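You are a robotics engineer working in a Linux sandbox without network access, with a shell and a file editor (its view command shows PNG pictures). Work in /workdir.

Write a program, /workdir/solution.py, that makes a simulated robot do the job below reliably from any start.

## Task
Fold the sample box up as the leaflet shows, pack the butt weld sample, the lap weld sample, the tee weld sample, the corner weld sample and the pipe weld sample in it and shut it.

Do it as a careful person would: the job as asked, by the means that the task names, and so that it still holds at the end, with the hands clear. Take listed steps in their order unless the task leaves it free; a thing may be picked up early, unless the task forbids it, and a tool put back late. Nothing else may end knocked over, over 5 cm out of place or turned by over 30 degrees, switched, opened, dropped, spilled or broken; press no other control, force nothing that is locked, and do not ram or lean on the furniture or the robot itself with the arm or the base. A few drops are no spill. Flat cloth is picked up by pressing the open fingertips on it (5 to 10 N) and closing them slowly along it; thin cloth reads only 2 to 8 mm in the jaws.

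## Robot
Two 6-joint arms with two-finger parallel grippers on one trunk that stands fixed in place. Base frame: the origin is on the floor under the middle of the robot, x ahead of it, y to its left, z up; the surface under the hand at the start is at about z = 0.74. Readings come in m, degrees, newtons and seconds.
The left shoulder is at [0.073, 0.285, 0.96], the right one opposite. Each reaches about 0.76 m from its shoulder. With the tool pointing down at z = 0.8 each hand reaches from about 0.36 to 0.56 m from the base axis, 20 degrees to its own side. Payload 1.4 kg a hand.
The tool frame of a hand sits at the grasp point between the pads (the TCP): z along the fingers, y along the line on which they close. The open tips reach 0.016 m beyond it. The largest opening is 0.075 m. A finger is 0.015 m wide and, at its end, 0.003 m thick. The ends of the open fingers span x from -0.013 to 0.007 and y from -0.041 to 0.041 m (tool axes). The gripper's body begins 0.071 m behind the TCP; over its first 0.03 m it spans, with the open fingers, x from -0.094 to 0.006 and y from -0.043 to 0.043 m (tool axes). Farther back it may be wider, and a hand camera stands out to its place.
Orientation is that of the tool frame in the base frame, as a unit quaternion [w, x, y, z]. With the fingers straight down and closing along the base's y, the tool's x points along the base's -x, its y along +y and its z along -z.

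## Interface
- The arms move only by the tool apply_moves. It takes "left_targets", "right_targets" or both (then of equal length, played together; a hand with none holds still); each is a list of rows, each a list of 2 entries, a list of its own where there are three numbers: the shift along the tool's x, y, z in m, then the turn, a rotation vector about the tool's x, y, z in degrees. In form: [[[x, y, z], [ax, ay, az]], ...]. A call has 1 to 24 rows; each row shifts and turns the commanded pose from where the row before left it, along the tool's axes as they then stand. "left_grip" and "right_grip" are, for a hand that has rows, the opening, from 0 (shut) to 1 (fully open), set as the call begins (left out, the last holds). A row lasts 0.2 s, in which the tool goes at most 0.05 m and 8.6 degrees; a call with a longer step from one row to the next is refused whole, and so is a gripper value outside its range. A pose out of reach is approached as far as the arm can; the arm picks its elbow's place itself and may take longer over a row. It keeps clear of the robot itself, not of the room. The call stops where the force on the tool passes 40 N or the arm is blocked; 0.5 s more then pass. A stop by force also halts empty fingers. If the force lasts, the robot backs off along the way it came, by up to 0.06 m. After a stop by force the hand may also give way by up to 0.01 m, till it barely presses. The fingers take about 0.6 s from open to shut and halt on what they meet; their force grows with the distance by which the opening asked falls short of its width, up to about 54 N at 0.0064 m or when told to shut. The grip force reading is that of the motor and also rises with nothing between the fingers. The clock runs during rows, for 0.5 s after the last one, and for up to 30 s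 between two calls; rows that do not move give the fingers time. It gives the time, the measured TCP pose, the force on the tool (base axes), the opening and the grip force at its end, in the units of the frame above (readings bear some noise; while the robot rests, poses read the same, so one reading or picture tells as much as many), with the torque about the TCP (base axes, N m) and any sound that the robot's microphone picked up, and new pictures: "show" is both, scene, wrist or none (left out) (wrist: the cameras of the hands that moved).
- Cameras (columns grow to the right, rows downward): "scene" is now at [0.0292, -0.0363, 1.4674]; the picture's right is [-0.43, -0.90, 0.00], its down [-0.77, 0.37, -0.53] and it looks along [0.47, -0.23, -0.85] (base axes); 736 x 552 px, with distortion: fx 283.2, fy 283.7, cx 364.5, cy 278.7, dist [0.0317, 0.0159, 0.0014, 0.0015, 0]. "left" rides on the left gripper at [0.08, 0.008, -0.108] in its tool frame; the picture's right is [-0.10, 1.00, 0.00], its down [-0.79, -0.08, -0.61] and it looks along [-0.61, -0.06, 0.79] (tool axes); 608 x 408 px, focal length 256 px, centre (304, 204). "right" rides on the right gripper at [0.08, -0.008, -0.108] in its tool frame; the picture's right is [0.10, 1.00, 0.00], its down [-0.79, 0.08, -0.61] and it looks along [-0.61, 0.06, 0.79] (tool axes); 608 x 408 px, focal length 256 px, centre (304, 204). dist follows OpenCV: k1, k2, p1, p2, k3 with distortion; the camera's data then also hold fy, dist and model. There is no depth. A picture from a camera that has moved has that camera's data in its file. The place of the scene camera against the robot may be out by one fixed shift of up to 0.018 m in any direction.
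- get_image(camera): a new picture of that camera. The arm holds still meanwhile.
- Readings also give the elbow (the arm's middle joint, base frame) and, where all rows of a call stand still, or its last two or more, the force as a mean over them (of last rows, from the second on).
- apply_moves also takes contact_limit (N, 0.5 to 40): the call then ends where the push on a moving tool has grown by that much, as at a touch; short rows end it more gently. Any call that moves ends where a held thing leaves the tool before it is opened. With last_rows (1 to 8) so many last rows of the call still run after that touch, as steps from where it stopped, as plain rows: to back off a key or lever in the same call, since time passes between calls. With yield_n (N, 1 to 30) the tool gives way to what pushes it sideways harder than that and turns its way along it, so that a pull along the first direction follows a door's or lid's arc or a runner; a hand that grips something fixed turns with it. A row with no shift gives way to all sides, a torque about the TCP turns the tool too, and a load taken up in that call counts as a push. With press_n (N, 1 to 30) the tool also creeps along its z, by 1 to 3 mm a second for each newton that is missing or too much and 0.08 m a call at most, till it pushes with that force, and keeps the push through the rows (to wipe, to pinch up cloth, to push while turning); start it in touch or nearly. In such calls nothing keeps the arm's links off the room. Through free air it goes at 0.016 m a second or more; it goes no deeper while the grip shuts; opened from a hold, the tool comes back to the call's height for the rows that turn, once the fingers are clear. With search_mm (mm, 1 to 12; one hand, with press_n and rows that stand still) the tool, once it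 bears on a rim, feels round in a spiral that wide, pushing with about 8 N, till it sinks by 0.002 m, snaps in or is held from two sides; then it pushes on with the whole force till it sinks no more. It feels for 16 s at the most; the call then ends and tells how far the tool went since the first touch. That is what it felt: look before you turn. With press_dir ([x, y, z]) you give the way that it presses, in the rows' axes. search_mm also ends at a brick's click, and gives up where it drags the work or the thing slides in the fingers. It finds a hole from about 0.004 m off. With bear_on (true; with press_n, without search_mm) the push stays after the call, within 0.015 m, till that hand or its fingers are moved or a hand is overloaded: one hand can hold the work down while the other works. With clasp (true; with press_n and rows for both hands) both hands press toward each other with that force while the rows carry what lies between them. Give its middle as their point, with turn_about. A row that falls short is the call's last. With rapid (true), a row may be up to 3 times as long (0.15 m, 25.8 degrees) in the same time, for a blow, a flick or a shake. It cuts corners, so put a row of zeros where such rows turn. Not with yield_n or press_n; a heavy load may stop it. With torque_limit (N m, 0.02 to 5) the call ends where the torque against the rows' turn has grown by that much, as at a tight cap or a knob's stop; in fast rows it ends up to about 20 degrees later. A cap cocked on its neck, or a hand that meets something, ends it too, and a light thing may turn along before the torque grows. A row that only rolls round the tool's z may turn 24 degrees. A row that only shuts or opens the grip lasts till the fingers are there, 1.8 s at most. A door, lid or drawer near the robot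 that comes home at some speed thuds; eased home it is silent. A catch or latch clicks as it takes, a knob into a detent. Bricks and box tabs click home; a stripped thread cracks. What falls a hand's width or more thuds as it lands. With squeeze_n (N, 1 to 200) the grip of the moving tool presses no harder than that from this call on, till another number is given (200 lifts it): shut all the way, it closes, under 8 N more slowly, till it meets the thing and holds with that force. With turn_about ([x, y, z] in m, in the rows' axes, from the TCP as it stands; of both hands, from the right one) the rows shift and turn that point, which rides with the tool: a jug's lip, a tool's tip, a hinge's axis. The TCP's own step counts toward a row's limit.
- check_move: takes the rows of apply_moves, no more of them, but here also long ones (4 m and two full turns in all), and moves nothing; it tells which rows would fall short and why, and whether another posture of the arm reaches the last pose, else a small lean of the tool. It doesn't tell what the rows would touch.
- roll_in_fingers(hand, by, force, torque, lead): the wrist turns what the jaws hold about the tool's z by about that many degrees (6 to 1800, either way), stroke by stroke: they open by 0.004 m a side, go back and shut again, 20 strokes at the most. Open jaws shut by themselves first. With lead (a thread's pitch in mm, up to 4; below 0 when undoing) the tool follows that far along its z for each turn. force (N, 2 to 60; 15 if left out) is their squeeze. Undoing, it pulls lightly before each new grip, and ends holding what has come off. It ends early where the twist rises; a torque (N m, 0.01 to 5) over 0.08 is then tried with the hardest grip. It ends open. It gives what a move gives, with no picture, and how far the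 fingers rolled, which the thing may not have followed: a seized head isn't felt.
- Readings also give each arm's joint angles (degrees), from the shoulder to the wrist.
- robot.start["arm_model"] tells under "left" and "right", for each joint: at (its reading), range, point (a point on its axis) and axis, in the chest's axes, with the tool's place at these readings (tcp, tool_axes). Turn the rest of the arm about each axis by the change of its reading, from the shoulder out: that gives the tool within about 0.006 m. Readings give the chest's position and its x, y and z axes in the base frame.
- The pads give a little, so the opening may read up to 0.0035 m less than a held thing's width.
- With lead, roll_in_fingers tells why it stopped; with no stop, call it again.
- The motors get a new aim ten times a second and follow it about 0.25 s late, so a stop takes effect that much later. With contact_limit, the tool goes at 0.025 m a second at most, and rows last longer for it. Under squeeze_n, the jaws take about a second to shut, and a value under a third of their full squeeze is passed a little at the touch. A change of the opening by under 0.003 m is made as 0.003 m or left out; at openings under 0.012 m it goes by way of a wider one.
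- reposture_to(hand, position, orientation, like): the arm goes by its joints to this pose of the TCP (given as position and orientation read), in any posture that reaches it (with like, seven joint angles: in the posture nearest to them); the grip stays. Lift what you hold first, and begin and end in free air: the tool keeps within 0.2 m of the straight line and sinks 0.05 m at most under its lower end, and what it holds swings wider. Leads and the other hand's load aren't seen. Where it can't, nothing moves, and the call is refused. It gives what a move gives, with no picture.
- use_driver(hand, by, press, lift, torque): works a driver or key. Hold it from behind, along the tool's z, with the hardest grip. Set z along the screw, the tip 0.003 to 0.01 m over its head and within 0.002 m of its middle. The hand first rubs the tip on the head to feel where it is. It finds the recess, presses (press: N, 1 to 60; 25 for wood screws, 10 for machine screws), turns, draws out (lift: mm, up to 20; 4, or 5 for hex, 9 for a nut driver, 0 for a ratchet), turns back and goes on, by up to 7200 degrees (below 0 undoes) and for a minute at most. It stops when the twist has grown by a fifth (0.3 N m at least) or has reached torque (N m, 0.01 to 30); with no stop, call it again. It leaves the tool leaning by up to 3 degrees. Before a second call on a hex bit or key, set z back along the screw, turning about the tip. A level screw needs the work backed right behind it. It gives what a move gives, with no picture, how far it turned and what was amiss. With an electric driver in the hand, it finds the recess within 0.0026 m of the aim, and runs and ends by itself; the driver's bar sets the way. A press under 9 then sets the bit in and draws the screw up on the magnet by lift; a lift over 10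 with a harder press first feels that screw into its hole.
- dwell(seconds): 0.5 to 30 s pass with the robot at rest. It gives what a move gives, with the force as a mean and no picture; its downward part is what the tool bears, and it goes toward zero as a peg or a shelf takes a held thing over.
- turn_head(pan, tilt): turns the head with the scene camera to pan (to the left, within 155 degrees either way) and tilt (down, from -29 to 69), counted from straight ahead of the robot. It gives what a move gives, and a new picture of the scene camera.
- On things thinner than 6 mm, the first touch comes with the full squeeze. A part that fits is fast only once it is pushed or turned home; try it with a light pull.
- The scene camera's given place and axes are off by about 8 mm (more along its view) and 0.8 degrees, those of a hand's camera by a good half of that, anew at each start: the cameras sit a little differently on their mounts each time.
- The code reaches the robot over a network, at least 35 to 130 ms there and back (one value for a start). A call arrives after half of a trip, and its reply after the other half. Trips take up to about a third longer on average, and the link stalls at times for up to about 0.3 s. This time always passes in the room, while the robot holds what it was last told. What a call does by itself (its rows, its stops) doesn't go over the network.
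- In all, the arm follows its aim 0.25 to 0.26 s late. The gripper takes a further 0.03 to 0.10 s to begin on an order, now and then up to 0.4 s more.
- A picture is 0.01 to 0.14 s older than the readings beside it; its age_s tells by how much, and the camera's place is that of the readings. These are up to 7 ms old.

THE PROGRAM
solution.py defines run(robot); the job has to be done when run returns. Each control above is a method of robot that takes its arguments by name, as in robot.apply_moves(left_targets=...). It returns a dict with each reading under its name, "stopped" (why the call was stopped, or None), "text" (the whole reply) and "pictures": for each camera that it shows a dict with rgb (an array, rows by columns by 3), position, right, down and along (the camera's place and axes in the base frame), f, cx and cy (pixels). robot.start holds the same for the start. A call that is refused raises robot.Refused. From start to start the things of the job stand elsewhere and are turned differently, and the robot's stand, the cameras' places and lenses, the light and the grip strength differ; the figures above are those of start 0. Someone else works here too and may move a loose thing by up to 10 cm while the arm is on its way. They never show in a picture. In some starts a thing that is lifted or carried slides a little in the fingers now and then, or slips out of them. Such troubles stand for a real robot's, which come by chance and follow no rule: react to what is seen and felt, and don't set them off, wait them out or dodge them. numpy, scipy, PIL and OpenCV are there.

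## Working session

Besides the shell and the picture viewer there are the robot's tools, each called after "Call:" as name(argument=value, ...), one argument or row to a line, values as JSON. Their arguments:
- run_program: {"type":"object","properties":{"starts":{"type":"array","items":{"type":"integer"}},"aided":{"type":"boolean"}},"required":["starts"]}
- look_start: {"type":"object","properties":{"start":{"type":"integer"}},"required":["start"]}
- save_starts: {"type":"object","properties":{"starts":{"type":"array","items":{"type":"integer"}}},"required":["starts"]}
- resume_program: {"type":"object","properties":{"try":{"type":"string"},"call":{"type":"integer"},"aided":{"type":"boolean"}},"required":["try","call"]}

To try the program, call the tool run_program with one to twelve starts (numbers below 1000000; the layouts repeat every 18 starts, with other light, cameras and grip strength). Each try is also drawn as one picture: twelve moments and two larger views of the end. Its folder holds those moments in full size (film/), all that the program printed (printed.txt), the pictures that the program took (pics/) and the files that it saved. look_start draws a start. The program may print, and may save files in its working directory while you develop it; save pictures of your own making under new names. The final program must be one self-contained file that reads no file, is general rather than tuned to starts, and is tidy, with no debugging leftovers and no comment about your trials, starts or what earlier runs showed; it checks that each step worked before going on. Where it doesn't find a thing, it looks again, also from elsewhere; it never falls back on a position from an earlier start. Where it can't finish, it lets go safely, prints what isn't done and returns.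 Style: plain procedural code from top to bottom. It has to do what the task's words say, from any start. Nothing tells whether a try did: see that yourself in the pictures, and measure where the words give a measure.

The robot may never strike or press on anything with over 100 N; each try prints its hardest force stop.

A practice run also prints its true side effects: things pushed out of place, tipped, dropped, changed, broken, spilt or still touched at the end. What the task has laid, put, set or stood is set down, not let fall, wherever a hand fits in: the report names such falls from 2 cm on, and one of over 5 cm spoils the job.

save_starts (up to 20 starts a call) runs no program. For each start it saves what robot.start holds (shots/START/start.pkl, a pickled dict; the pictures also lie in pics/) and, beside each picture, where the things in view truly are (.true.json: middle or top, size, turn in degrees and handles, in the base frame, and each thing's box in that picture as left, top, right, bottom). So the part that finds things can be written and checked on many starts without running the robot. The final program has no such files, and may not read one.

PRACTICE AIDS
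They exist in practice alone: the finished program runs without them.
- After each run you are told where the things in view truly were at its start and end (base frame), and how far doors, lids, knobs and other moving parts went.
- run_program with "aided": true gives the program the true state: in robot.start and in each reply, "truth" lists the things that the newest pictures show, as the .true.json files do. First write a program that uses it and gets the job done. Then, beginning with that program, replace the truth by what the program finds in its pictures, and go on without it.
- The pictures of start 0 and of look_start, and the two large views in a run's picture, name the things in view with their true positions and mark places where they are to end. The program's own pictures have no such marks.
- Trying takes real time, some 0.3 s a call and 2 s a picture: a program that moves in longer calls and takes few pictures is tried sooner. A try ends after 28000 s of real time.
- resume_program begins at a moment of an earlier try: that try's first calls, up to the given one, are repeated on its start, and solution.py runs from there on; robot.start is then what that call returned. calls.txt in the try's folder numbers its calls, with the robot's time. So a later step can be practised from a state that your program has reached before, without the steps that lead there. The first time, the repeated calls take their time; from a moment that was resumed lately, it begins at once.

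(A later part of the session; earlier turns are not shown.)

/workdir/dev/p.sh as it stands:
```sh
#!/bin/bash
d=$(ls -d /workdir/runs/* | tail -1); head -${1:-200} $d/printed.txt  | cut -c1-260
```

```bash
cd /workdir/dev; ls -la; cat build.sh; cat base.py
```

```text
total 192
drwxr-xr-x 3 agent agent 4096 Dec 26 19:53 .
drwxr-xr-x 8 agent agent 4096 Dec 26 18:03 ..
-rw-r--r-- 1 agent agent 2189 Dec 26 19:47 aid.py
-rw-r--r-- 1 agent agent 5400 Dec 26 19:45 base.py
-rw-r--r-- 1 agent agent 2663 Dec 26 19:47 box.py
-rwxr-xr-x 1 agent agent  215 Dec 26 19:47 build.sh
-rw-r--r-- 1 agent agent 5769 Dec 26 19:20 cal.pkl
-rw-r--r-- 1 agent agent 1847 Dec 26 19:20 cal.py
-rw-r--r-- 1 agent agent 7420 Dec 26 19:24 calib.py
-rw-r--r-- 1 agent agent 1222 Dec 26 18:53 dry.py
-rw-r--r-- 1 agent agent  893 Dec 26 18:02 e1.py
-rw-r--r-- 1 agent agent  868 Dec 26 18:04 e2.py
-rw-r--r-- 1 agent agent 1278 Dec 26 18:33 e3.py
-rw-r--r-- 1 agent agent 1233 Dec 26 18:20 e4.py
-rw-r--r-- 1 agent agent 2222 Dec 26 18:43 e5.py
-rw-r--r-- 1 agent agent 3075 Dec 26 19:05 e6.py
-rw-r--r-- 1 agent agent 1236 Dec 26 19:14 e7.py
-rw-r--r-- 1 agent agent  250 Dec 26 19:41 e8.py
-rw-r--r-- 1 agent agent  254 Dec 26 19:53 e9.py
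-rw-r--r-- 1 agent agent  430 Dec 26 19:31 err9.py
-rw-r--r-- 1 agent agent  533 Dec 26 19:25 err_024_start15.pkl
-rw-r--r-- 1 agent agent  533 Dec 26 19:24 err_024_start9.pkl
-rw-r--r-- 1 agent agent 1475 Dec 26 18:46 f1.py
-rw-r--r-- 1 agent agent 4616 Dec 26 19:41 f2.py
-rw-r--r-- 1 agent agent 5452 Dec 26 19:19 flat.py
-rw-r--r-- 1 agent agent 9310 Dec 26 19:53 fold.py
-rw-r--r-- 1 agent agent  924 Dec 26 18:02 kin.py
-rw-r--r-- 1 agent agent 1862 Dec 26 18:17 model.py
-rw-r--r-- 1 agent agent 5058 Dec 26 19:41 motion.py
drwxr-xr-x 2 agent agent 4096 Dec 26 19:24 old
-rwxr-xr-x 1 agent agent   96 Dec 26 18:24 p.sh
-rw-r--r-- 1 agent agent 1064 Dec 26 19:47 q.py
-rw-r--r-- 1 agent agent  979 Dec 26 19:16 rect.py
-rw-r--r-- 1 agent agent 1508 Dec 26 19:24 t.py
-rw-r--r-- 1 agent agent 1070 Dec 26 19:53 t1.py
-rw-r--r-- 1 agent agent  683 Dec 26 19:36 t2.py
-rw-r--r-- 1 agent agent 1550 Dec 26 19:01 tape.py
-rw-r--r-- 1 agent agent 1363 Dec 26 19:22 tips.py
-rw-r--r-- 1 agent agent  887 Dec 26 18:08 top.py
-rw-r--r-- 1 agent agent 1307 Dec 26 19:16 tp.py
#!/bin/bash
# usage: [R="('020_start9', 14)"] ./build.sh parts...
cd /workdir/dev
cat base.py motion.py box.py "$@" > ../solution.py
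echo -e "\n\nRESUME = ${R:-None}" >> ../solution.py
cat tape.py >> ../solution.py
import numpy as np
import cv2
from scipy.ndimage import gaussian_filter1d, map_coordinates
from scipy.optimize import least_squares
from scipy.spatial.transform import Rotation as Rot

np.set_printoptions(precision=4, suppress=True, linewidth=200)
HANDS = ("left", "right")
S = {}
UP = np.array([0.0, 0.0, 1.0])
TABLE = 0.74
CARD = 0.0026


def unit(v):
    v = np.asarray(v, float)
    return v / np.linalg.norm(v)


def rot(axis, deg):
    return cv2.Rodrigues(unit(axis) * np.radians(deg))[0]


def sd(deg):
    return np.sin(np.radians(deg))


def cd(deg):
    return np.cos(np.radians(deg))


def axes(z, x):
    z = unit(z)
    x = unit(np.asarray(x, float) - z * np.dot(x, z))
    return np.column_stack([x, np.cross(z, x), z])


def read_pose(r, hand):
    w, x, y, z = r[hand + "_orientation"]
    return np.array(r[hand + "_position"], float), Rot.from_quat([x, y, z, w]).as_matrix()


def joints_for(hand, p, R):
    """Joint angles (base, shoulder, elbow, pitch, yaw, roll) for a pose."""
    w = np.asarray(p) - 0.1663 * R[:, 2] - 0.044 * R[:, 0] - [0.06, 0.3 if hand == "left" else -0.3, 0.96]
    a = np.arctan2(w[1], w[0])
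    M = rot(UP, -np.degrees(a)) @ R
    yaw = np.arcsin(np.clip(M[1, 2], -1, 1))
    pitch = np.arctan2(-M[2, 2], M[0, 2])
    if pitch < -np.pi / 2:
        pitch += 2 * np.pi
    N = (rot([0, 1, 0], np.degrees(pitch)) @ rot(UP, np.degrees(yaw))).T @ M
    roll = np.arctan2(N[1, 0], -N[2, 0])
    r = np.hypot(w[0], w[1]) - 0.02 - 0.074 * np.cos(pitch)
    h = w[2] + 0.074 * np.sin(pitch)
    l1, l2 = 0.264, np.hypot(0.245, 0.06)
    c = (r * r + h * h - l1 * l1 - l2 * l2) / (2 * l1 * l2)
    bend = np.arccos(np.clip(c, -1, 1))
    shoulder = np.arctan2(r, h) - np.arctan2(l2 * np.sin(bend), l1 + l2 * np.cos(bend))
    elbow = bend + np.arctan2(0.06, 0.245)
    return np.degrees([a, shoulder, elbow, pitch - shoulder - elbow + np.pi / 2, yaw, roll])


def margin(hand, p, R):
    q = joints_for(hand, p, R)
    return min(118 - q[1], q[1] + 88, 175 - q[2], q[2] - 20, 88 - abs(q[3]), 88 - abs(q[4]), 118 - abs(q[5]))


def ray(cam, px):
    px = np.asarray(px, float).reshape(-1, 2)
    K = np.array([[cam["f"], 0, cam["cx"]], [0, cam.get("fy", cam["f"]), cam["cy"]], [0, 0, 1.0]])
    n = cv2.undistortPoints(px.reshape(-1, 1, 2), K, np.asarray(cam.get("dist", np.zeros(5)), float)).reshape(-1, 2)
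    return n[:, :1] * cam["right"] + n[:, 1:] * cam["down"] + cam["along"]


def on_plane(cam, px, z):
    d = ray(cam, px)
    return cam["position"] + d * ((z - cam["position"][2]) / d[:, 2:])


def project(cam, pts):
    q = (np.asarray(pts, float).reshape(-1, 3) - cam["position"]) @ np.column_stack([cam["right"], cam["down"], cam["along"]])
    z = np.maximum(q[:, 2], 1e-3)
    x, y = q[:, 0] / z, q[:, 1] / z
    if "dist" in cam:
        k1, k2, p1, p2, k3 = cam["dist"]
        r2 = x * x + y * y
        g = 1 + r2 * (k1 + r2 * (k2 + r2 * k3))
        x, y = x * g + 2 * p1 * x * y + p2 * (r2 + 2 * x * x), y * g + p1 * (r2 + 2 * y * y) + 2 * p2 * x * y
    return np.column_stack([cam["cx"] + cam["f"] * x, cam["cy"] + cam.get("fy", cam["f"]) * y])


def chain(hand, q):
    """Pose of the TCP and the 6 x 6 Jacobian (per radian) at these joint angles."""
    p, R = np.array([0.06, 0.3 if hand == "left" else -0.3, 0.96]), np.eye(3)
    steps = [([0, 0, 0], UP, q[0]), ([0.02, 0, 0], [0, 1, 0], q[1]), ([0, 0, 0.264], [0, 1, 0], q[2] - 90),
             ([0.245, 0, 0.06], [0, 1, 0], q[3]), ([0.074, 0, 0], UP, q[4]), ([0, 0, 0], [1, 0, 0], q[5])]
    joints = []
    for shift, axis, angle in steps:
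        p = p + R @ shift
        joints.append((p, R @ axis))
        R = R @ rot(axis, angle)
    p = p + R @ [0.1663, 0, -0.044]
    origins, spins = np.array(joints).transpose(1, 0, 2)
    J = np.hstack([np.cross(spins, p - origins), spins]).T
    return p, R @ np.array([[0, 0, 1.0], [0, 1, 0], [-1, 0, 0]]), J


# An arm's errors: joint offsets (deg), sag (deg per N m), shift (m), camera shift (m), camera turn (deg).
ARM_SPREAD = np.array([1, 1, 1, 4, 4, 2, 0.01, 0.3, 0.3, 1.5, 1.5, 0.01] + [0.015] * 3 + [0.003] * 3 + [0.4] * 3)


def joint_errors(hand, q, errors):
    _, R, J = chain(hand, q)
    weight = -7.0 * UP
    load = J.T @ np.r_[weight, np.cross(R @ [-0.035, 0, -0.1], weight)] - [0, 2.4, 1.9, 0, 0, 0]
    return errors[:6] + errors[6:12] * load


def true_pose(hand, reply=None, errors=None):
    errors = S["errors"][hand] if errors is None else errors
    q = joints_for(hand, *read_pose(reply or S["last"], hand))
    p, R, _ = chain(hand, q + joint_errors(hand, q, errors))
    return p + errors[12:15], R


def joints_to_read(hand, p, R):
    """What the joints read when the tool truly is at p, R."""
    q = joints_for(hand, p - S["errors"][hand][12:15], R)
    return q - joint_errors(hand, q, S["errors"][hand])


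def camera_on(hand, picture, p, R, errors):
    side = 1 if hand == "left" else -1
    look = axes([-0.609, -0.06 * side, 0.791], [-0.098 * side, 0.995, 0])
    look = R @ cv2.Rodrigues(np.radians(errors[18:21]))[0] @ look
    place = p + R @ (np.array([0.08, 0.008 * side, -0.108]) + errors[15:18])
    return dict(picture, position=place, right=look[:, 0], down=look[:, 1], along=look[:, 2])


def hand_camera(hand, reply, errors=None):
    errors = S["errors"][hand] if errors is None else errors
    return camera_on(hand, reply["pictures"][hand], *true_pose(hand, reply, errors), errors)
```

```bash
cd /workdir/dev; cat motion.py; cat box.py; cat aid.py; cat err9.py
```

```text
STIFFNESS = np.array([1.4, 1.4, 1.4, 0.19, 0.19, 0.19])
STICTION = np.array([0.38, 1.08, 0.8, 0.6, 0.6, 0.58])
TIP = np.array([0.0, 0.0, 0.016])
NO_FORCE = np.zeros(6)


def begin(robot):
    S["robot"] = robot
    S["last"] = robot.start
    S["errors"] = {hand: np.zeros(21) for hand in HANDS}
    S["opening"] = {hand: 0.075 for hand in HANDS}
    for key in ("cmd", "aim", "lead", "balance", "bias"):
        S[key] = {}
    for hand in HANDS:
        resync(hand)


def resync(hand):
    p, R = read_pose(S["last"], hand)
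    S["cmd"][hand] = (p, R)
    S["aim"][hand] = (*true_pose(hand), NO_FORCE)
    S["balance"][hand] = joints_for(hand, p, R)
    S["lead"][hand] = np.zeros(6)
    S["bias"][hand] = np.zeros(6)


def full(pose):
    return np.asarray(pose[0], float), pose[1], np.asarray(pose[2], float) if len(pose) > 2 else NO_FORCE


def between(a, b, n):
    a, b = full(a), full(b)
    turn = Rot.from_matrix(a[1].T @ b[1]).as_rotvec()
    return [(a[0] + (b[0] - a[0]) * s, a[1] @ Rot.from_rotvec(turn * s).as_matrix(), a[2] + (b[2] - a[2]) * s)
            for s in np.arange(1, n + 1) / n]


def rows_needed(a, b, step, turn):
    angle = np.degrees(Rot.from_matrix(a[1].T @ b[1]).magnitude())
    return max(1, int(np.ceil(max(np.linalg.norm(b[0] - a[0]) / step, angle / turn))))


def body_overlap(p, R, opening):
    """How far the hand has to move ahead to keep clear of the robot's own platform."""
    half = max(opening / 2 + 0.026, 0.047)
    corners = [[x, y * side, z] for side in (-1, 1) for x, y, z in (
        (0.006, opening / 2 + 0.026, -0.055), (-0.094, opening / 2 + 0.026, -0.055), (0.006, half, -0.075), (-0.094, half, -0.075),
        (0.006, 0.047, -0.095), (-0.094, 0.047, -0.095), (0.098, 0.024, -0.092), (0.006, opening / 2, 0.016))]
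    x, _, z = (p + np.array(corners) @ R.T).T
    return max(0, np.where(z < 0.875, 0.15 + np.sqrt(np.maximum(0.015 ** 2 - np.maximum(z - 0.86, 0) ** 2, 0)) - x, 0).max())


def command_for(hand, p, R, force):
    """The pose to command so that the soft, sticky joints bring the tool to p, R, pushing with force at its tip."""
    q = joints_to_read(hand, p, R)
    J = chain(hand, q)[2]
    balance = q + J.T @ force / STIFFNESS + S["bias"][hand]
    S["lead"][hand] = np.clip(S["lead"][hand] + (balance - S["balance"][hand]) / 0.12, -1, 1)
    S["balance"][hand] = balance
    p, R, _ = chain(hand, balance + STICTION * S["lead"][hand])
    return p + [body_overlap(p, R, S["opening"][hand]), 0, 0], R


def play(tracks, grips=None, rest=2, **extra):
    """Play lists of aims, one per row, for one or both hands."""
    poses = {h: [] for h in tracks}
    for h in tracks:
        S["opening"][h] = max(S["last"][h + "_width"], 0.075 * (grips or {}).get(h, 0))
    now = dict(S["cmd"])
    for k in range(max(len(t) for t in tracks.values())):
        to = {h: command_for(h, *t[min(k, len(t) - 1)]) for h, t in tracks.items()}
        n = max(rows_needed(now[h], to[h], 0.048, 8.4) for h in tracks)
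        for h in tracks:
            poses[h] += between(now[h], to[h], n)
        now.update(to)
    for h in tracks:
        poses[h] += poses[h][-1:] * rest
        S["aim"][h] = tracks[h][-1]
    n = max(len(t) for t in poses.values())
    for first in range(0, n, 24):
        args = dict(extra)
        if first + 24 < n:
            args.pop("show", None)
        for hand, track in poses.items():
            rows = []
            for p, R, _ in track[first:first + 24]:
                p0, R0 = S["cmd"][hand]
                if margin(hand, p, R) < 0:
                    print("!! out of reach", hand, p, joints_for(hand, p, R))
                rows.append([(R0.T @ (p - p0)).tolist(), np.degrees(Rot.from_matrix(R0.T @ R).as_rotvec()).tolist()])
                S["cmd"][hand] = (p, R)
            args[hand + "_targets"] = rows
            if grips and hand in grips and first == 0:
                args[hand + "_grip"] = float(grips[hand])
        S["last"] = r = S["robot"].apply_moves(**args)
        S.setdefault("log", []).append((dict(S["cmd"]), dict(S["aim"]), {k: v for k, v in r.items() if k != "pictures"}))
        if r["stopped"] or "out of reach" in r["text"]:
            print("!!", r["stopped"], [l for l in r["text"].split("\n") if "out of reach" in l])
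            for hand in tracks:
                resync(hand)
            break
    return r


def go(left=None, right=None, grips=None, step=0.035, turn=7.0, **extra):
    goals = {h: [g] if isinstance(g, tuple) else g for h, g in (("left", left), ("right", right)) if g is not None}
    tracks = {h: [] for h in goals}
    now = {h: S["aim"][h] for h in goals}
    for k in range(max(len(g) for g in goals.values())):
        to = {h: full(g[min(k, len(g) - 1)]) for h, g in goals.items()}
        n = max(max(rows_needed(now[h], to[h], step, turn), int(np.linalg.norm(to[h][2][:3] - now[h][2][:3]) / 3)) for h in goals)
        for h in goals:
            tracks[h] += between(now[h], to[h], n)
        now = to
    return play(tracks, grips, **extra)


DOWN = axes([0, 0, -1], [-1, 0, 0])


# The blank's panels in mm: parent, a point on the crease, the way out from it, and the outline.
# u runs away from the robot, v from the lid to the front wall; the base's middle is the origin.
def oblong(u, v0, v1):
    return [(-u, v0), (u, v0), (u, v1), (-u, v1)]


PANELS = {
    "base": (None, (0, 0), (0, 1), oblong(91.4, -74, 74)),
    "front wall": ("base", (0, 74), (0, 1), oblong(92.2, 74, 127.1)),
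    "wall top": ("front wall", (0, 127.1), (0, 1), oblong(88, 127.1, 134)),
    "inner wall": ("wall top", (0, 134), (0, 1), oblong(88, 134, 183)),
    "back wall": ("base", (0, -74), (0, -1), oblong(92.2, -127.1, -74)),
    "lid": ("back wall", (0, -127.1), (0, -1), oblong(87, -265.1, -127.1)),
    "flap": ("lid", (0, -265.1), (0, -1), [(-83, -265.1), (-70, -309.3), (70, -309.3), (83, -265.1)])}
for name, m in (("far", 1), ("near", -1)):
    PANELS[name + " side"] = ("base", (91.4 * m, 0), (m, 0), [(91.4 * m, -70.6), (144.8 * m, -70.6), (144.8 * m, 70.6), (91.4 * m, 70.6)])
    PANELS[name + " wing"] = ("lid", (87 * m, -212), (m, 0), [(u * m, v) for u, v in (
        (87, -134), (104, -142), (118, -158), (131.3, -184), (131.3, -243), (87, -260))])
    for end, n in (("front", 1), ("back", -1)):
        PANELS[f"{name} {end} ear"] = (name + " side", (118 * m, 70.6 * n), (0, n), [(u * m, v * n) for u, v in (
            (94.6, 70.6), (142.8, 70.6), (142.8, 111), (132, 129.4), (94.6, 129.4))])


def crease(name):
    """A point on the panel's crease and the way out from it, on the flat blank."""
    return np.r_[np.array(PANELS[name][1]) / 1000, CARD / 2], np.r_[PANELS[name][2], 0.0]


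def folded(name, angles):
    """Turn and shift that take points of the flat blank to where this panel stands at these crease angles."""
    if name == "base":
        return np.eye(3), np.zeros(3)
    R, t = folded(PANELS[name][0], angles)
    point, out = crease(name)
    turn = rot(np.cross(out, UP), angles.get(name, 0))
    return R @ turn, t + R @ (point - turn @ point)


def outline(name, angles):
    R, t = folded(name, angles)
    flat = np.array(PANELS[name][3]) / 1000
    return np.column_stack([flat, np.full(len(flat), CARD / 2)]) @ R.T + t


def at(tip, z, x, force=(0, 0, 0), point=TIP):
    """An aim for the tool from the place of its tip, its axes and its push, all in the box's frame."""
    origin, B = S["frame"]
    R, F = B @ axes(z, x), B @ np.asarray(force, float)
    return origin + B @ np.asarray(tip, float) - R @ point, R, np.r_[F, np.cross(R @ point, F)]


def frame_of(place):
    """Origin and axes of the box's frame from its x, y and yaw."""
    return np.array([place[0], place[1], TABLE]), rot(UP, place[2])


def things():
    return {t["name"].replace("sample box ", "").replace("left","far").replace("right","near").replace("lid flap","flap").replace("lid wing","wing"): t for t in S["last"].get("truth", [])}


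def true_frame():
    T = things()
    t = T["sample box"]
    yaw = t["yaw"] - 180
    if "lid" in T and abs(T.get("back wall", {}).get("now", 9)) < 3:
        d = np.array(T["lid"]["centre"]) - t["centre"]
        yaw = (yaw + ((np.degrees(np.arctan2(d[1], d[0])) + 90 - yaw + 180) % 360 - 180) * 0.7)
    return np.array([t["centre"][0], t["centre"][1], 0.74]), rot(UP, yaw)


def locate():
    if "sample box" in things(): S['frame']=true_frame()
    else: print('no box in view')
    S.setdefault('angles',{}).update({n:t['now'] for n,t in things().items() if n in PANELS})


def start9(robot):
    begin(robot)
    S['errors']={h:ERR9[h].copy() for h in HANDS}
    for h in HANDS: resync(h)
    locate()
    robot.turn_head(pan=0,tilt=65)


def state(tag, hands=HANDS):
    r = S["last"]
    T = things()
    out = f"[{tag}] #{S['robot'].n} t={r['time_s']}" + ''
    if "sample box" in T:
        b = T["sample box"]
        out += f" box={np.round(1000*np.array(b['centre'])).astype(int)} yaw={b['yaw']%360-180:.0f} tilt={b['tilt']} |"
    out += " ".join(f" {n.replace('far ','F').replace('near ','N').replace(' wall','W').replace('front ear','fe').replace('back ear','be').replace('wall ','')}={t['now']:.0f}" for n, t in sorted(T.items()) if "now" in t and abs(t['now']) > 1.5 and 'case' not in n)
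    for line in r["text"].split("\n"):
        if not line.startswith(("time_s", "left_", "right_", "chest", "head", "left joints allow", "right joints allow", "stops so far")):
            out += " || " + line[:110]
    o, B = S["frame"]
    for h in hands:
        p, R = true_pose(h)
        cp, cR, _ = S["aim"][h]
        tip = B.T @ (p + R @ TIP - o)
        ctip = B.T @ (cp + cR @ TIP - o)
        out += f"\n      {h[0]} tip={np.round(tip * 1000, 1)} aim={np.round(ctip * 1000)} rot={np.round(B.T @ np.degrees(Rot.from_matrix(R @ cR.T).as_rotvec()), 1)} F={np.round(B.T @ r[h + '_wrist_force'], 1)} w={r[h + '_width']} m={margin(h, cp, cR):.0f}"
    print(out)





ERR9 = {'left': np.array([0.20092, -1.07151, 0.53115, -0.00169, -1.04809, -0.65676, 0.0, 0.40148, 0.03217, 0.91496, 1.53547, 0.0, 0.00367, 0.00138, -0.00389, 0.00217, -0.00163, -0.00446, 0.43294, 0.35445, -0.06987]), 'right': np.array([-0.23992, -1.29332, 1.79474, -3.40419, 1.37025, 1.22912, -0.0, 0.45579, -0.06152, 0.73644, 1.09805, -0.0, -0.00462, -0.00235, -0.00084, 0.00194, 0.00137, 0.00263, 0.16488, 0.52129, -0.16865])}
```

```bash
cd /workdir/dev; cat fold.py; cat e9.py; cat tape.py; cat tp.py; cat q.py
```

```text
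def on_panel(name, angles, point, heading, camera, back=0, moment=0):
    """An aim that has the panel between the jaws: the tip at a point of the flat blank (mm), the fingers along heading."""
    R, t = folded(name, angles)
    Z = np.array([cd(heading), sd(heading), 0])
    tip = np.r_[np.array(point) / 1000, CARD / 2] - back * Z
    p, tool, wrench = at(R @ tip + t, R @ Z, R @ np.cross(UP, Z) * camera)
    return p, tool, wrench + np.r_[0, 0, 0, S["frame"][1] @ R @ np.cross(crease(name)[1], UP) * moment]


def side_lean(name, tilt):
    return 0 if name == "far side" else 0.75 * max(0, tilt - 20)


def straddle(name, inside, tilt, width, press=0, z=CARD, outer=0):
    """The inner fingertip on the base, inside (m) from the crease; the outer finger beyond the side's edge."""
    hinge, out = crease(name)
    Z, X, lean = out * sd(tilt) - UP * cd(tilt), np.array([0, 1.0, 0]), side_lean(name, tilt)
    Z, X = Z * cd(lean) - X * sd(lean), X * cd(lean) + Z * sd(lean)
    side = -np.sign(axes(Z, X)[:, 1] @ out)
    p, R, wrench = at(hinge * [1, 1, 0] - out * inside + UP * z, Z, X, [0, 0, -press], np.array([-0.002, side * (width / 2 + 0.001), 0.016]))
    return p, R, wrench + np.r_[-outer * UP, np.cross(R @ [-0.002, -side * width / 2, 0.016], -outer * UP)]


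def side_grip(name, hand, angle, lean=0, back=0, moment=0):
    m, h = (1 if name == "far side" else -1), (1 if hand == "left" else -1)
    return on_panel(name, {name: angle}, (104 * m, 0), 90 + 90 * m + lean * m * h, -m * h, back, moment)


def lever_side(name):
    """Clamp the side's edge against a fingertip that bears on the base, and rock the hand to bend the side up."""
    angle, length, press, top = S["angles"][name], 0.0535, 17, 43
    inside, rise = min(0.025, 0.069 - length * cd(angle)), length * sd(angle)

    def width(tilt):
        return inside * cd(tilt) + np.sqrt(max(length ** 2 - (rise + inside * sd(tilt)) ** 2, 0)) - 0.001

    go(left=straddle(name, inside, -2, 0.075, z=0.07), grips={"left": 1}, rest=0)
    go(left=straddle(name, inside, -2, 0.075, z=0.01), step=0.02)
    go(left=straddle(name, inside, -2, 0.075, z=-0.003), step=0.005)
    go(left=straddle(name, inside, -2, 0.075, press, z=0, outer=2), step=0.02)
    play({"left": between(S["aim"]["left"], straddle(name, inside, -2, width(0), press, outer=1), 3)}, grips={"left": 0}, squeeze_n=11, rest=3)
    play({"left": [straddle(name, inside, tilt, width(tilt), press) for tilt in np.arange(5.5, top + 1, 7.5)]}, rest=0, show='scene'); state('lever',['left'])
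    opening = S["last"]["left_width"]
    if angle > 15 and opening < 0.035:
        go(left=side_grip(name, "left", 125, side_lean(name, 35)), grips={"left": 0}, squeeze_n=40, rest=3)
        return True
    drag = np.clip(0.372 - S["frame"][0][0], 0, 0.015) if name == "near side" else 0
    p, R, wrench = straddle(name, inside, top, 0.075, 3)
    go(left=(p + [drag, 0, 0], R, wrench), grips={"left": 1}, rest=1)
    go(left=[(p + [drag, 0, 0.03] + S["frame"][1] @ crease(name)[1] * 0.01, R), straddle(name, 0.015, 0, 0.075, z=0.12)], show="both"); state('away',[])
    locate()
    return False


def pinch_side(name, hand, lean=0):
    go(**{hand: side_grip(name, hand, 88, lean, 0.08)}, grips={hand: 0.8}, rest=0)
    shift = S["frame"][1] @ crease(name)[1] * 0.025 * cd(S["angles"][name])
    p, R, _ = side_grip(name, hand, 88, lean)
    go(**{hand: (p + shift, R)}, step=0.02)
    go(**{hand: (p, R)}, grips={hand: 0}, squeeze_n=40, rest=4)


def bend_side(name, hand, top, lean, start):
    go(**{hand: [side_grip(name, hand, a, lean, moment=max(a - 90, 0) / 130) for a in np.linspace(start, top, 5)[1:]]}, show='scene'); state('over',[hand])
    S["robot"].dwell(seconds=4)
    go(**{hand: [side_grip(name, hand, a, lean) for a in np.linspace(top, 88, 4)[1:]]})


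def leave_side(name, hand, place, lean=0):
    S["frame"] = frame_of(place)
    go(**{hand: side_grip(name, hand, 86, lean)}, step=0.015)
    go(**{hand: side_grip(name, hand, 86, lean)}, grips={hand: 0.45}, rest=2)
    go(**{hand: side_grip(name, hand, 86, lean, 0.085)}, show="both"); state('away',[])
    locate()


def raise_side(name):
    for _ in range(6):
        if lever_side(name):
            return
        if S["angles"][name] > 45:
            return pinch_side(name, "left")


PARK = {"left": (np.array([0.27, 0.36, 0.95]), DOWN), "right": (np.array([0.27, -0.33, 0.95]), DOWN)}


def fold_sides():
    raise_side("far side")
    bend_side("far side", "left", 146, 0, 120)
    leave_side("far side", "left", (0.375, 0.15, 0))
    raise_side("near side")
    leave_side("near side", "left", (0.34, 0.14, 0))
    go(left=PARK["left"], rest=0)
    pinch_side("near side", "right", 33)
    bend_side("near side", "right", 144, 33, 90)
    leave_side("near side", "right", (0.335, 0.13, 0), 33)


def ear_grip(name, angle, back=0, side=87):
    m, n = (1 if "far" in name else -1), (1 if "front" in name else -1)
    camera = {"far front ear": -1, "near front ear": -1, "far back ear": 1, "near back ear": 1}[name]
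    return on_panel(name, {PANELS[name][0]: side, name: angle}, (121 * m, 114 * n), 90 + 90 * m, camera, back, max(angle - 90, 0) / 300)


def press(hand, tip, z, x, force):
    go(**{hand: at(np.add(tip, [0, 0, 0.012]), z, x)}, step=0.03, rest=1)
    go(**{hand: at(np.add(tip, [0, 0, -0.002]), z, x)}, step=0.006, rest=1)
    go(**{hand: at(tip, z, x, [0, 0, -force])})


def fold_ear(name, top=145):
    first = max(S["angles"][name], 15)
    R = ear_grip(name, first)[1]
    p = ear_grip(name, S["angles"][name], 0, S["angles"][PANELS[name][0]])[0]
    go(left=(p + 0.05 * UP, R), grips={"left": 0.7}, rest=0)
    go(left=(p, R), step=0.02)
    go(left=ear_grip(name, first), grips={"left": 0}, squeeze_n=30, rest=4, show='both'); state('grip',['left'])
    go(left=[ear_grip(name, a) for a in np.linspace(first, top, 12)[1:]], turn=8.3, show='both'); state('over',['left'])
    S["robot"].dwell(seconds=4)
    go(left=[ear_grip(name, a) for a in np.linspace(top, 88, 5)[1:]], turn=8.3, rest=1)
    go(left=ear_grip(name, 88), grips={"left": 0.3}, rest=2)
    go(left=ear_grip(name, 88, 0.06), show="both"); state('away',[])
    locate()


def fold_ears():
    Z = [0, sd(30), -cd(30)]
    go(right=at([0, -0.252, 0.1], Z, [0, -1, 0]), grips={"right": 1}, rest=0)
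    press("right", [0, -0.252, 0.005], Z, [0, -1, 0], 14)
    for name in ("far back ear", "near back ear", "far front ear", "near front ear"):
        fold_ear(name)
    go(right=[at([0, -0.252, 0.04], Z, [0, -1, 0]), PARK["right"]], rest=0)


def tipped(pose, name, angle, press=0):
    """The aim carried along as the box is tipped about the crease of this wall."""
    origin, B = S["frame"]
    hinge, out = crease(name)
    turn, pivot = rot(B @ np.cross(UP, out), angle), origin + B @ hinge
    return pivot + turn @ (pose[0] - pivot), turn @ pose[1], np.r_[-press * UP, 0, 0, 0]


def tip_box(wall, name, hand, lean, along, top):
    m, h = (1 if name == "far side" else -1), (1 if hand == "left" else -1)
    def grip(back=0, angle=88):
        return on_panel(name, {name: angle}, (110 * m, along), 90 + 90 * m + lean * m * h, -m * h, back)
    go(**{hand: grip(0.07, S["angles"][name])}, grips={hand: 0.5}, rest=0)
    go(**{hand: grip(0, S["angles"][name])}, step=0.02)
    go(**{hand: grip()}, grips={hand: 0}, squeeze_n=60, rest=4, show='scene'); state('grip',[hand])
    go(**{hand: [tipped(grip(), wall, a, 2) for a in np.linspace(0, top, 9)[1:]]}, show='both'); state('tipped',[hand])
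    S["robot"].dwell(seconds=4)
    go(**{hand: [tipped(grip(), wall, a) for a in np.linspace(top, 0, 9)[1:]]}, show='scene'); state('back',[hand])
    go(**{hand: grip()}, grips={hand: 0.4}, rest=2)
    go(**{hand: grip(0.07)}, show='both'); state('away',[])
    locate()


def astride(tip, tilt, width, force=(0, 0, 0)):
    """The left hand with its jaws along v: the leading fingertip at (v, z) in mm, the fingers pointing back by tilt."""
    return at(np.r_[0, tip] / 1000, [0, -sd(tilt), -cd(tilt)], [-1, 0, 0], force, np.array([-0.002, -width / 2, 0.016]))


def roll_front_wall():
    Z = [0, sd(17), -cd(17)]
    go(right=at([-0.015, -0.038, 0.13], Z, [-1, 0, 0]), left=astride((190, 120), 45, 0.05), grips={"right": 0, "left": 0.67}, rest=0)
    press("right", [-0.015, -0.038, CARD], Z, [-1, 0, 0], 16)
    a = S["angles"]["front wall"]
    go(left=[astride((175, 42), 45, 0.05), astride((145, 42), 45, 0.05)], show='both'); state('under')
    arc = [astride((74 + 82 * cd(b), 82 * sd(b)), 45, 0.05, [0, -sd(b), cd(b)]) for b in np.linspace(35, 88, 6)]
    go(left=arc, step=0.015, show='both'); state('up',['left'])
    arc = [astride((69 - 33 * sd(b), 55 + 33 * cd(b)), 45 - b * 0.3, 0.05, [0, -1.5, -1.5 * sd(b)]) for b in np.linspace(15, 80, 5)]
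    go(left=arc, step=0.012, show='both'); state('over',['left'])
    go(left=[astride((36, 42), 12, 0.05, [0, 0, -2]), astride((38, 26), 3, 0.05, [0, 0, -2])], step=0.012, show='both'); state('down',['left'])
    go(left=astride((66, 22), 0, 0.008), grips={"left": 0}, squeeze_n=60, step=0.01, rest=5, show='both'); state('shut',['left'])
    go(left=astride((66, 22), 0, 0.008), grips={"left": 0.4}, rest=2)
    go(left=astride((66, 110), 0, 0.008), right=at([-0.015, -0.038, 0.13], Z, [-1, 0, 0]), show='both'); state('away',[])
    locate()
def run(robot):
    start9(robot)
    go(left=at([0.0,0.0,0.15],[0,0,-1],[-1,0,0]), right=PARK['right'],grips={'left':1},show='scene'); locate()
    fold_sides()
    fold_ears()
    tip_box('front wall','far side','left',-22,30,76)
    roll_front_wall()


import pickle, copy, os


class Tape:
    """Practice only: records replies, and replays them so that a resumed try has its variables."""
    def __init__(self, robot, resume):
        self.robot, self.Refused, self.n, self.old = robot, robot.Refused, 0, []
        self.start = robot.start
        if resume:
            import sys, io
            self.out, sys.stdout = sys.stdout, io.StringIO()
            self.start, old = pickle.load(open(f"/workdir/runs/{resume[0]}/tape.pkl", "rb"))
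            self.old = old[:resume[1]]
        self.calls = []

    def __getattr__(self, name):
        def call(**k):
            self.n += 1
            if self.n <= len(self.old):
                was, r = self.old[self.n - 1]
                assert was == name, (self.n, was, name)
                if self.n == len(self.old):
                    import sys
                    sys.stdout = self.out
                    print("=========== resumed at", self.n)
            else:
                try:
                    r = getattr(self.robot, name)(**k)
                except self.Refused as e:
                    r = str(e)
            self.calls.append((name, r))
            if isinstance(r, str):
                raise self.Refused(r)
            return r
        return call


job = run


def run(robot):
    tape = Tape(robot, RESUME)
    try:
        job(tape)
    finally:
        if "DRY" not in os.environ:
            pickle.dump((tape.start, tape.calls), open("tape.pkl", "wb"))
            pickle.dump(S.get("log"), open("log.pkl", "wb"))
import pickle,json,glob,sys
from base import *
def tape(run):
    return pickle.load(open(f'/workdir/runs/{run}/tape.pkl','rb'))
def shots(run,names=('left','right')):
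    st,calls=tape(run); out=[]
    for i,(n,r) in enumerate(calls):
        if isinstance(r,dict):
            for k,c in (r.get('pictures') or {}).items():
                if k in names: out.append((i+1,k,c,r))
    return out
def sheet(ims,cols,path,scale=1):
    ims=[cv2.resize(i,None,fx=scale,fy=scale,interpolation=cv2.INTER_AREA if scale<1 else cv2.INTER_CUBIC) if scale!=1 else i for i in ims]
    h=max(i.shape[0] for i in ims); w=max(i.shape[1] for i in ims)
    rows=(len(ims)+cols-1)//cols
    W=np.zeros((rows*h,cols*w,3),np.uint8)
    for k,i in enumerate(ims): W[k//cols*h:k//cols*h+i.shape[0],k%cols*w:k%cols*w+i.shape[1]]=i
    cv2.imwrite(path,W)
def bgr(c): return np.ascontiguousarray(c['rgb'][:,:,::-1])
def label(im,t): cv2.putText(im,str(t),(4,18),0,0.6,(0,0,255),2); return im
if __name__=='__main__':
    run=sys.argv[1]; sel=sys.argv[2:]
    sh=shots(run,('left','right','scene'))
    ims=[label(bgr(c),f'{i}{k[0]}') for i,k,c,r in sh if f'{i}{k[0]}' in sel]
    if not ims: print(' '.join(f'{i}{k[0]}' for i,k,c,r in sh))
    else: sheet(ims,2 if len(ims)<=4 else 3,'/workdir/v/a.png',1 if len(ims)<=4 else 0.75)
from base import *
import model
exec(open('motion.py').read()); exec(open('box.py').read()); exec(open('fold.py').read())
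def place(x,y,yaw=0): S['frame']=(np.array([x,y,0.74]),rot(UP,yaw))
def info(hand,pose,w=0.075):
    c=model.hand_cloud(hand,pose[0],pose[1],w)
    return round(margin(hand,pose[0],pose[1])), round(model.body_gap(c)*1000)
def box_points(angles,skip=()):
    out={}
    for n in PANELS:
        if n in skip: continue
        P=outline(n,angles); c=P.mean(0); pts=[]
        for a,b in zip(P,np.roll(P,-1,0)):
            for s in np.linspace(0,1,int(np.linalg.norm(b-a)/0.006)+2):
                for f in (1,0.8,0.6,0.4,0.2): pts.append(c+(a+(b-a)*s-c)*f)
        out[n]=S['frame'][0]+np.array(pts)@S['frame'][1].T
    return out
def near(hand,pose,w,angles,skip=(),lim=0.02):
    c=model.hand_cloud(hand,pose[0],pose[1],w); res={}
    for n,P in box_points(angles,skip).items():
        D=model.cdist(c[:,:3],P)-c[:,3:]
        if D.min()<lim: res[n]=round(D.min()*1000)
    t=(c[:,2]-c[:,3]).min()-0.74
    return (*info(hand,pose,w),res)
```

```bash
cd /workdir/dev; python3 tp.py 029_start9; python3 tp.py 029_start9 117l 118l 119l 120l 117s 118s 119s 120s 121l; ./p.sh 40
```

```text
1s 2s 8s 10s 10l 16s 18s 18l 24s 26s 31s 31l 37s 39s 39l 45s 47s 47l 53s 57s 57l 62s 67s 67r 74s 74l 75s 75l 79s 79l 82s 82l 83s 83l 87s 87l 90s 90l 91s 91l 95s 95l 98s 98l 99s 99l 103s 103l 107s 108s 108l 110s 112s 112l 117s 117l 118s 118l 119s 119l 120s 120l 121s 121l 123s 123r 123l
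=========== resumed at 67
[away] #67 t=134.1 box=[336 134 742] yaw=0 tilt=0 | Fbe=-6  Fside=83  Nside=82
[grip] #74 t=147.4 box=[336 134 742] yaw=0 tilt=0 | Fbe=13  Fside=85
      l tip=[  82.  -114.2   28.8] aim=[  82. -113.   31.] rot=[-0.1  0.   0.4] F=[ 2.1 -0.9 -0.6] w=0.0102 m=11
[over] #75 t=152.9 box=[336 134 744] yaw=0 tilt=0 | Fbe=144  Ffe=-6  Fside=87
      l tip=[ 67.5 -35.6  30.8] aim=[ 68. -35.  32.] rot=[0.2 0.1 0.4] F=[ 0.5  0.7 -1. ] w=0.0024 m=34
[away] #79 t=162.8 box=[336 134 742] yaw=0 tilt=0 | Fbe=83  Fside=84  Nside=82
[grip] #82 t=169.0 box=[336 134 742] yaw=0 tilt=0 | Fbe=83  Fside=84  Nbe=12  Nside=82
      l tip=[ -80.  -112.5   30.6] aim=[ -82. -113.   31.] rot=[0.  0.  0.2] F=[-0.9  1.1 -0.3] w=0.0116 m=49
[over] #83 t=174.6 box=[336 134 744] yaw=0 tilt=2 | Fbe=83  Nbe=145  Nside=86
      l tip=[-65.  -32.4  30.4] aim=[-68. -35.  32.] rot=[ 0.4 -0.3  0.8] F=[1.1 0.3 0.3] w=0.0024 m=27
[away] #87 t=184.5 box=[336 134 742] yaw=0 tilt=0 | Fbe=83  Fside=84  Nbe=85  Nside=82
[grip] #90 t=190.7 box=[336 134 742] yaw=0 tilt=0 | Ffe=14  Fside=87
      l tip=[ 82.1 113.   29.9] aim=[ 82. 113.  31.] rot=[ 0.3 -0.4  0.1] F=[ 2.5 -0.1  0. ] w=0.0051 m=43
[over] #91 t=196.1 box=[335 134 742] yaw=0 tilt=0 | Fbe=83  Ffe=146  Fside=87
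      l tip=[68.9 34.8 30.5] aim=[68. 35. 32.] rot=[-0.1 -0.1  1.1] F=[ 1.1 -1.  -0.4] w=0.0024 m=43
[away] #95 t=205.9 box=[335 134 741] yaw=0 tilt=0 | Ffe=84  Fside=84
[grip] #98 t=212.1 box=[335 134 742] yaw=0 tilt=0 | Nfe=11  Nside=83
      l tip=[-83.9 112.   29.2] aim=[-82. 113.  31.] rot=[0.3 1.  0.3] F=[-1.4  0.2 -0.2] w=0.0105 m=23
[over] #99 t=217.6 box=[334 134 742] yaw=1 tilt=1 | Nbe=84  Nfe=146  Nside=87
      l tip=[-67.7  35.3  32.4] aim=[-68.  35.  32.] rot=[ 0.4 -0.1 -1.2] F=[ 2.1 -0.6  0.3] w=0.0024 m=43
[away] #103 t=227.5 box=[334 134 742] yaw=1 tilt=0 | Ffe=84  Nfe=85  Nside=82
[grip] #107 t=239.0 box=[329 133 742] yaw=1 tilt=0 | Fbe=91  Ffe=84  Fside=87  Nfe=84
      l tip=[90.  30.2 25.5] aim=[92. 30. 20.] rot=[ 0.2  0.8 -0.5] F=[ 1.1 -2.1  3.3] w=0.002 m=26
[tipped] #108 t=243.2 box=[331 187 813] yaw=5 tilt=75 | Fbe=87  Ffe=87  Fside=85  frontW=75
      l tip=[90.3 88.1 46.6] aim=[92. 81. 48.] rot=[1.4 1.2 0.8] F=[-1.1  1.1  2.9] w=0.002 m=16
[back] #110 t=252.0 box=[330 128 741] yaw=1 tilt=0 | Fbe=85  Ffe=84  Fside=88  frontW=40
      l tip=[90.5 26.4 25.1] aim=[92. 30. 20.] rot=[-0.   0.1 -0.4] F=[-2.4  0.9  3. ] w=0.002 m=26
[away] #112 t=255.0 box=[326 128 741] yaw=1 tilt=0 | Fbe=83  Ffe=84  Fside=84  frontW=39
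[under] #117 t=266.0 box=[326 128 741] yaw=1 tilt=0 | Fbe=83  Ffe=84  Fside=84  frontW=40  Nbe=84  Nfe=84  Nside=81
      l tip=[ -6.2 159.5  22.7] aim=[ -2. 163.  24.] rot=[ 0.2  1.1 -0.4] F=[ 0.5  0.6 -0.3] w=0.05 m=44
      r tip=[-20.1 -43.    2.3] aim=[-15. -38.   3.] rot=[-1.5  0.4  0.2] F=[-0.8 -0.6 20.1] w=0.0 m=58
[up] #118 t=269.2 box=[326 128 741] yaw=1 tilt=0 | Ffe=89  Fside=83  frontW=87  Nbe=84  Nfe=89  Nside=80  top=2
      l tip=[-6.2 96.3 61.3] aim=[-2. 95. 64.] rot=[ 0.7  0.7 -0. ] F=[ 0.5  2.2 -0.5] w=0.05 m=44
[over] #119 t=271.4 box=[326 128 741] yaw=1 tilt=0 | Fbe=83  Ffe=115  Fside=82  frontW=93  innerW=15  Nbe=84  Nfe=109  Nside=82  top=60
      l tip=[-3.4 60.  54.7] aim=[-2. 60. 52.] rot=[-0.3  0.3 -0.1] F=[-1.9  4.2  6.2] w=0.05 m=51
[down] #120 t=273.2 box=[326 128 741] yaw=1 tilt=0 | Fbe=83  Ffe=111  Fside=83  frontW=92  innerW=44  Nbe=84  Nfe=108  Nside=82  top=47
      l tip=[-3.4 62.5 54.4] aim=[-2. 63. 25.] rot=[-1.9  1.6 -0.1] F=[-1.4  6.4 24.7] w=0.0496 m=54
[shut] #121 t=275.1 box=[326 128 741] yaw=1 tilt=0 | Fbe=83  Ffe=110  Fside=84  frontW=92  innerW=29  Nbe=84  Nfe=110  Nside=84  top=58
      l tip=[-1.9 64.1 57.4] aim=[-2. 70. 22.] rot=[-2.   0.9 -0. ] F=[-1.   2.5 29.1] w=0.0 m=55
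```

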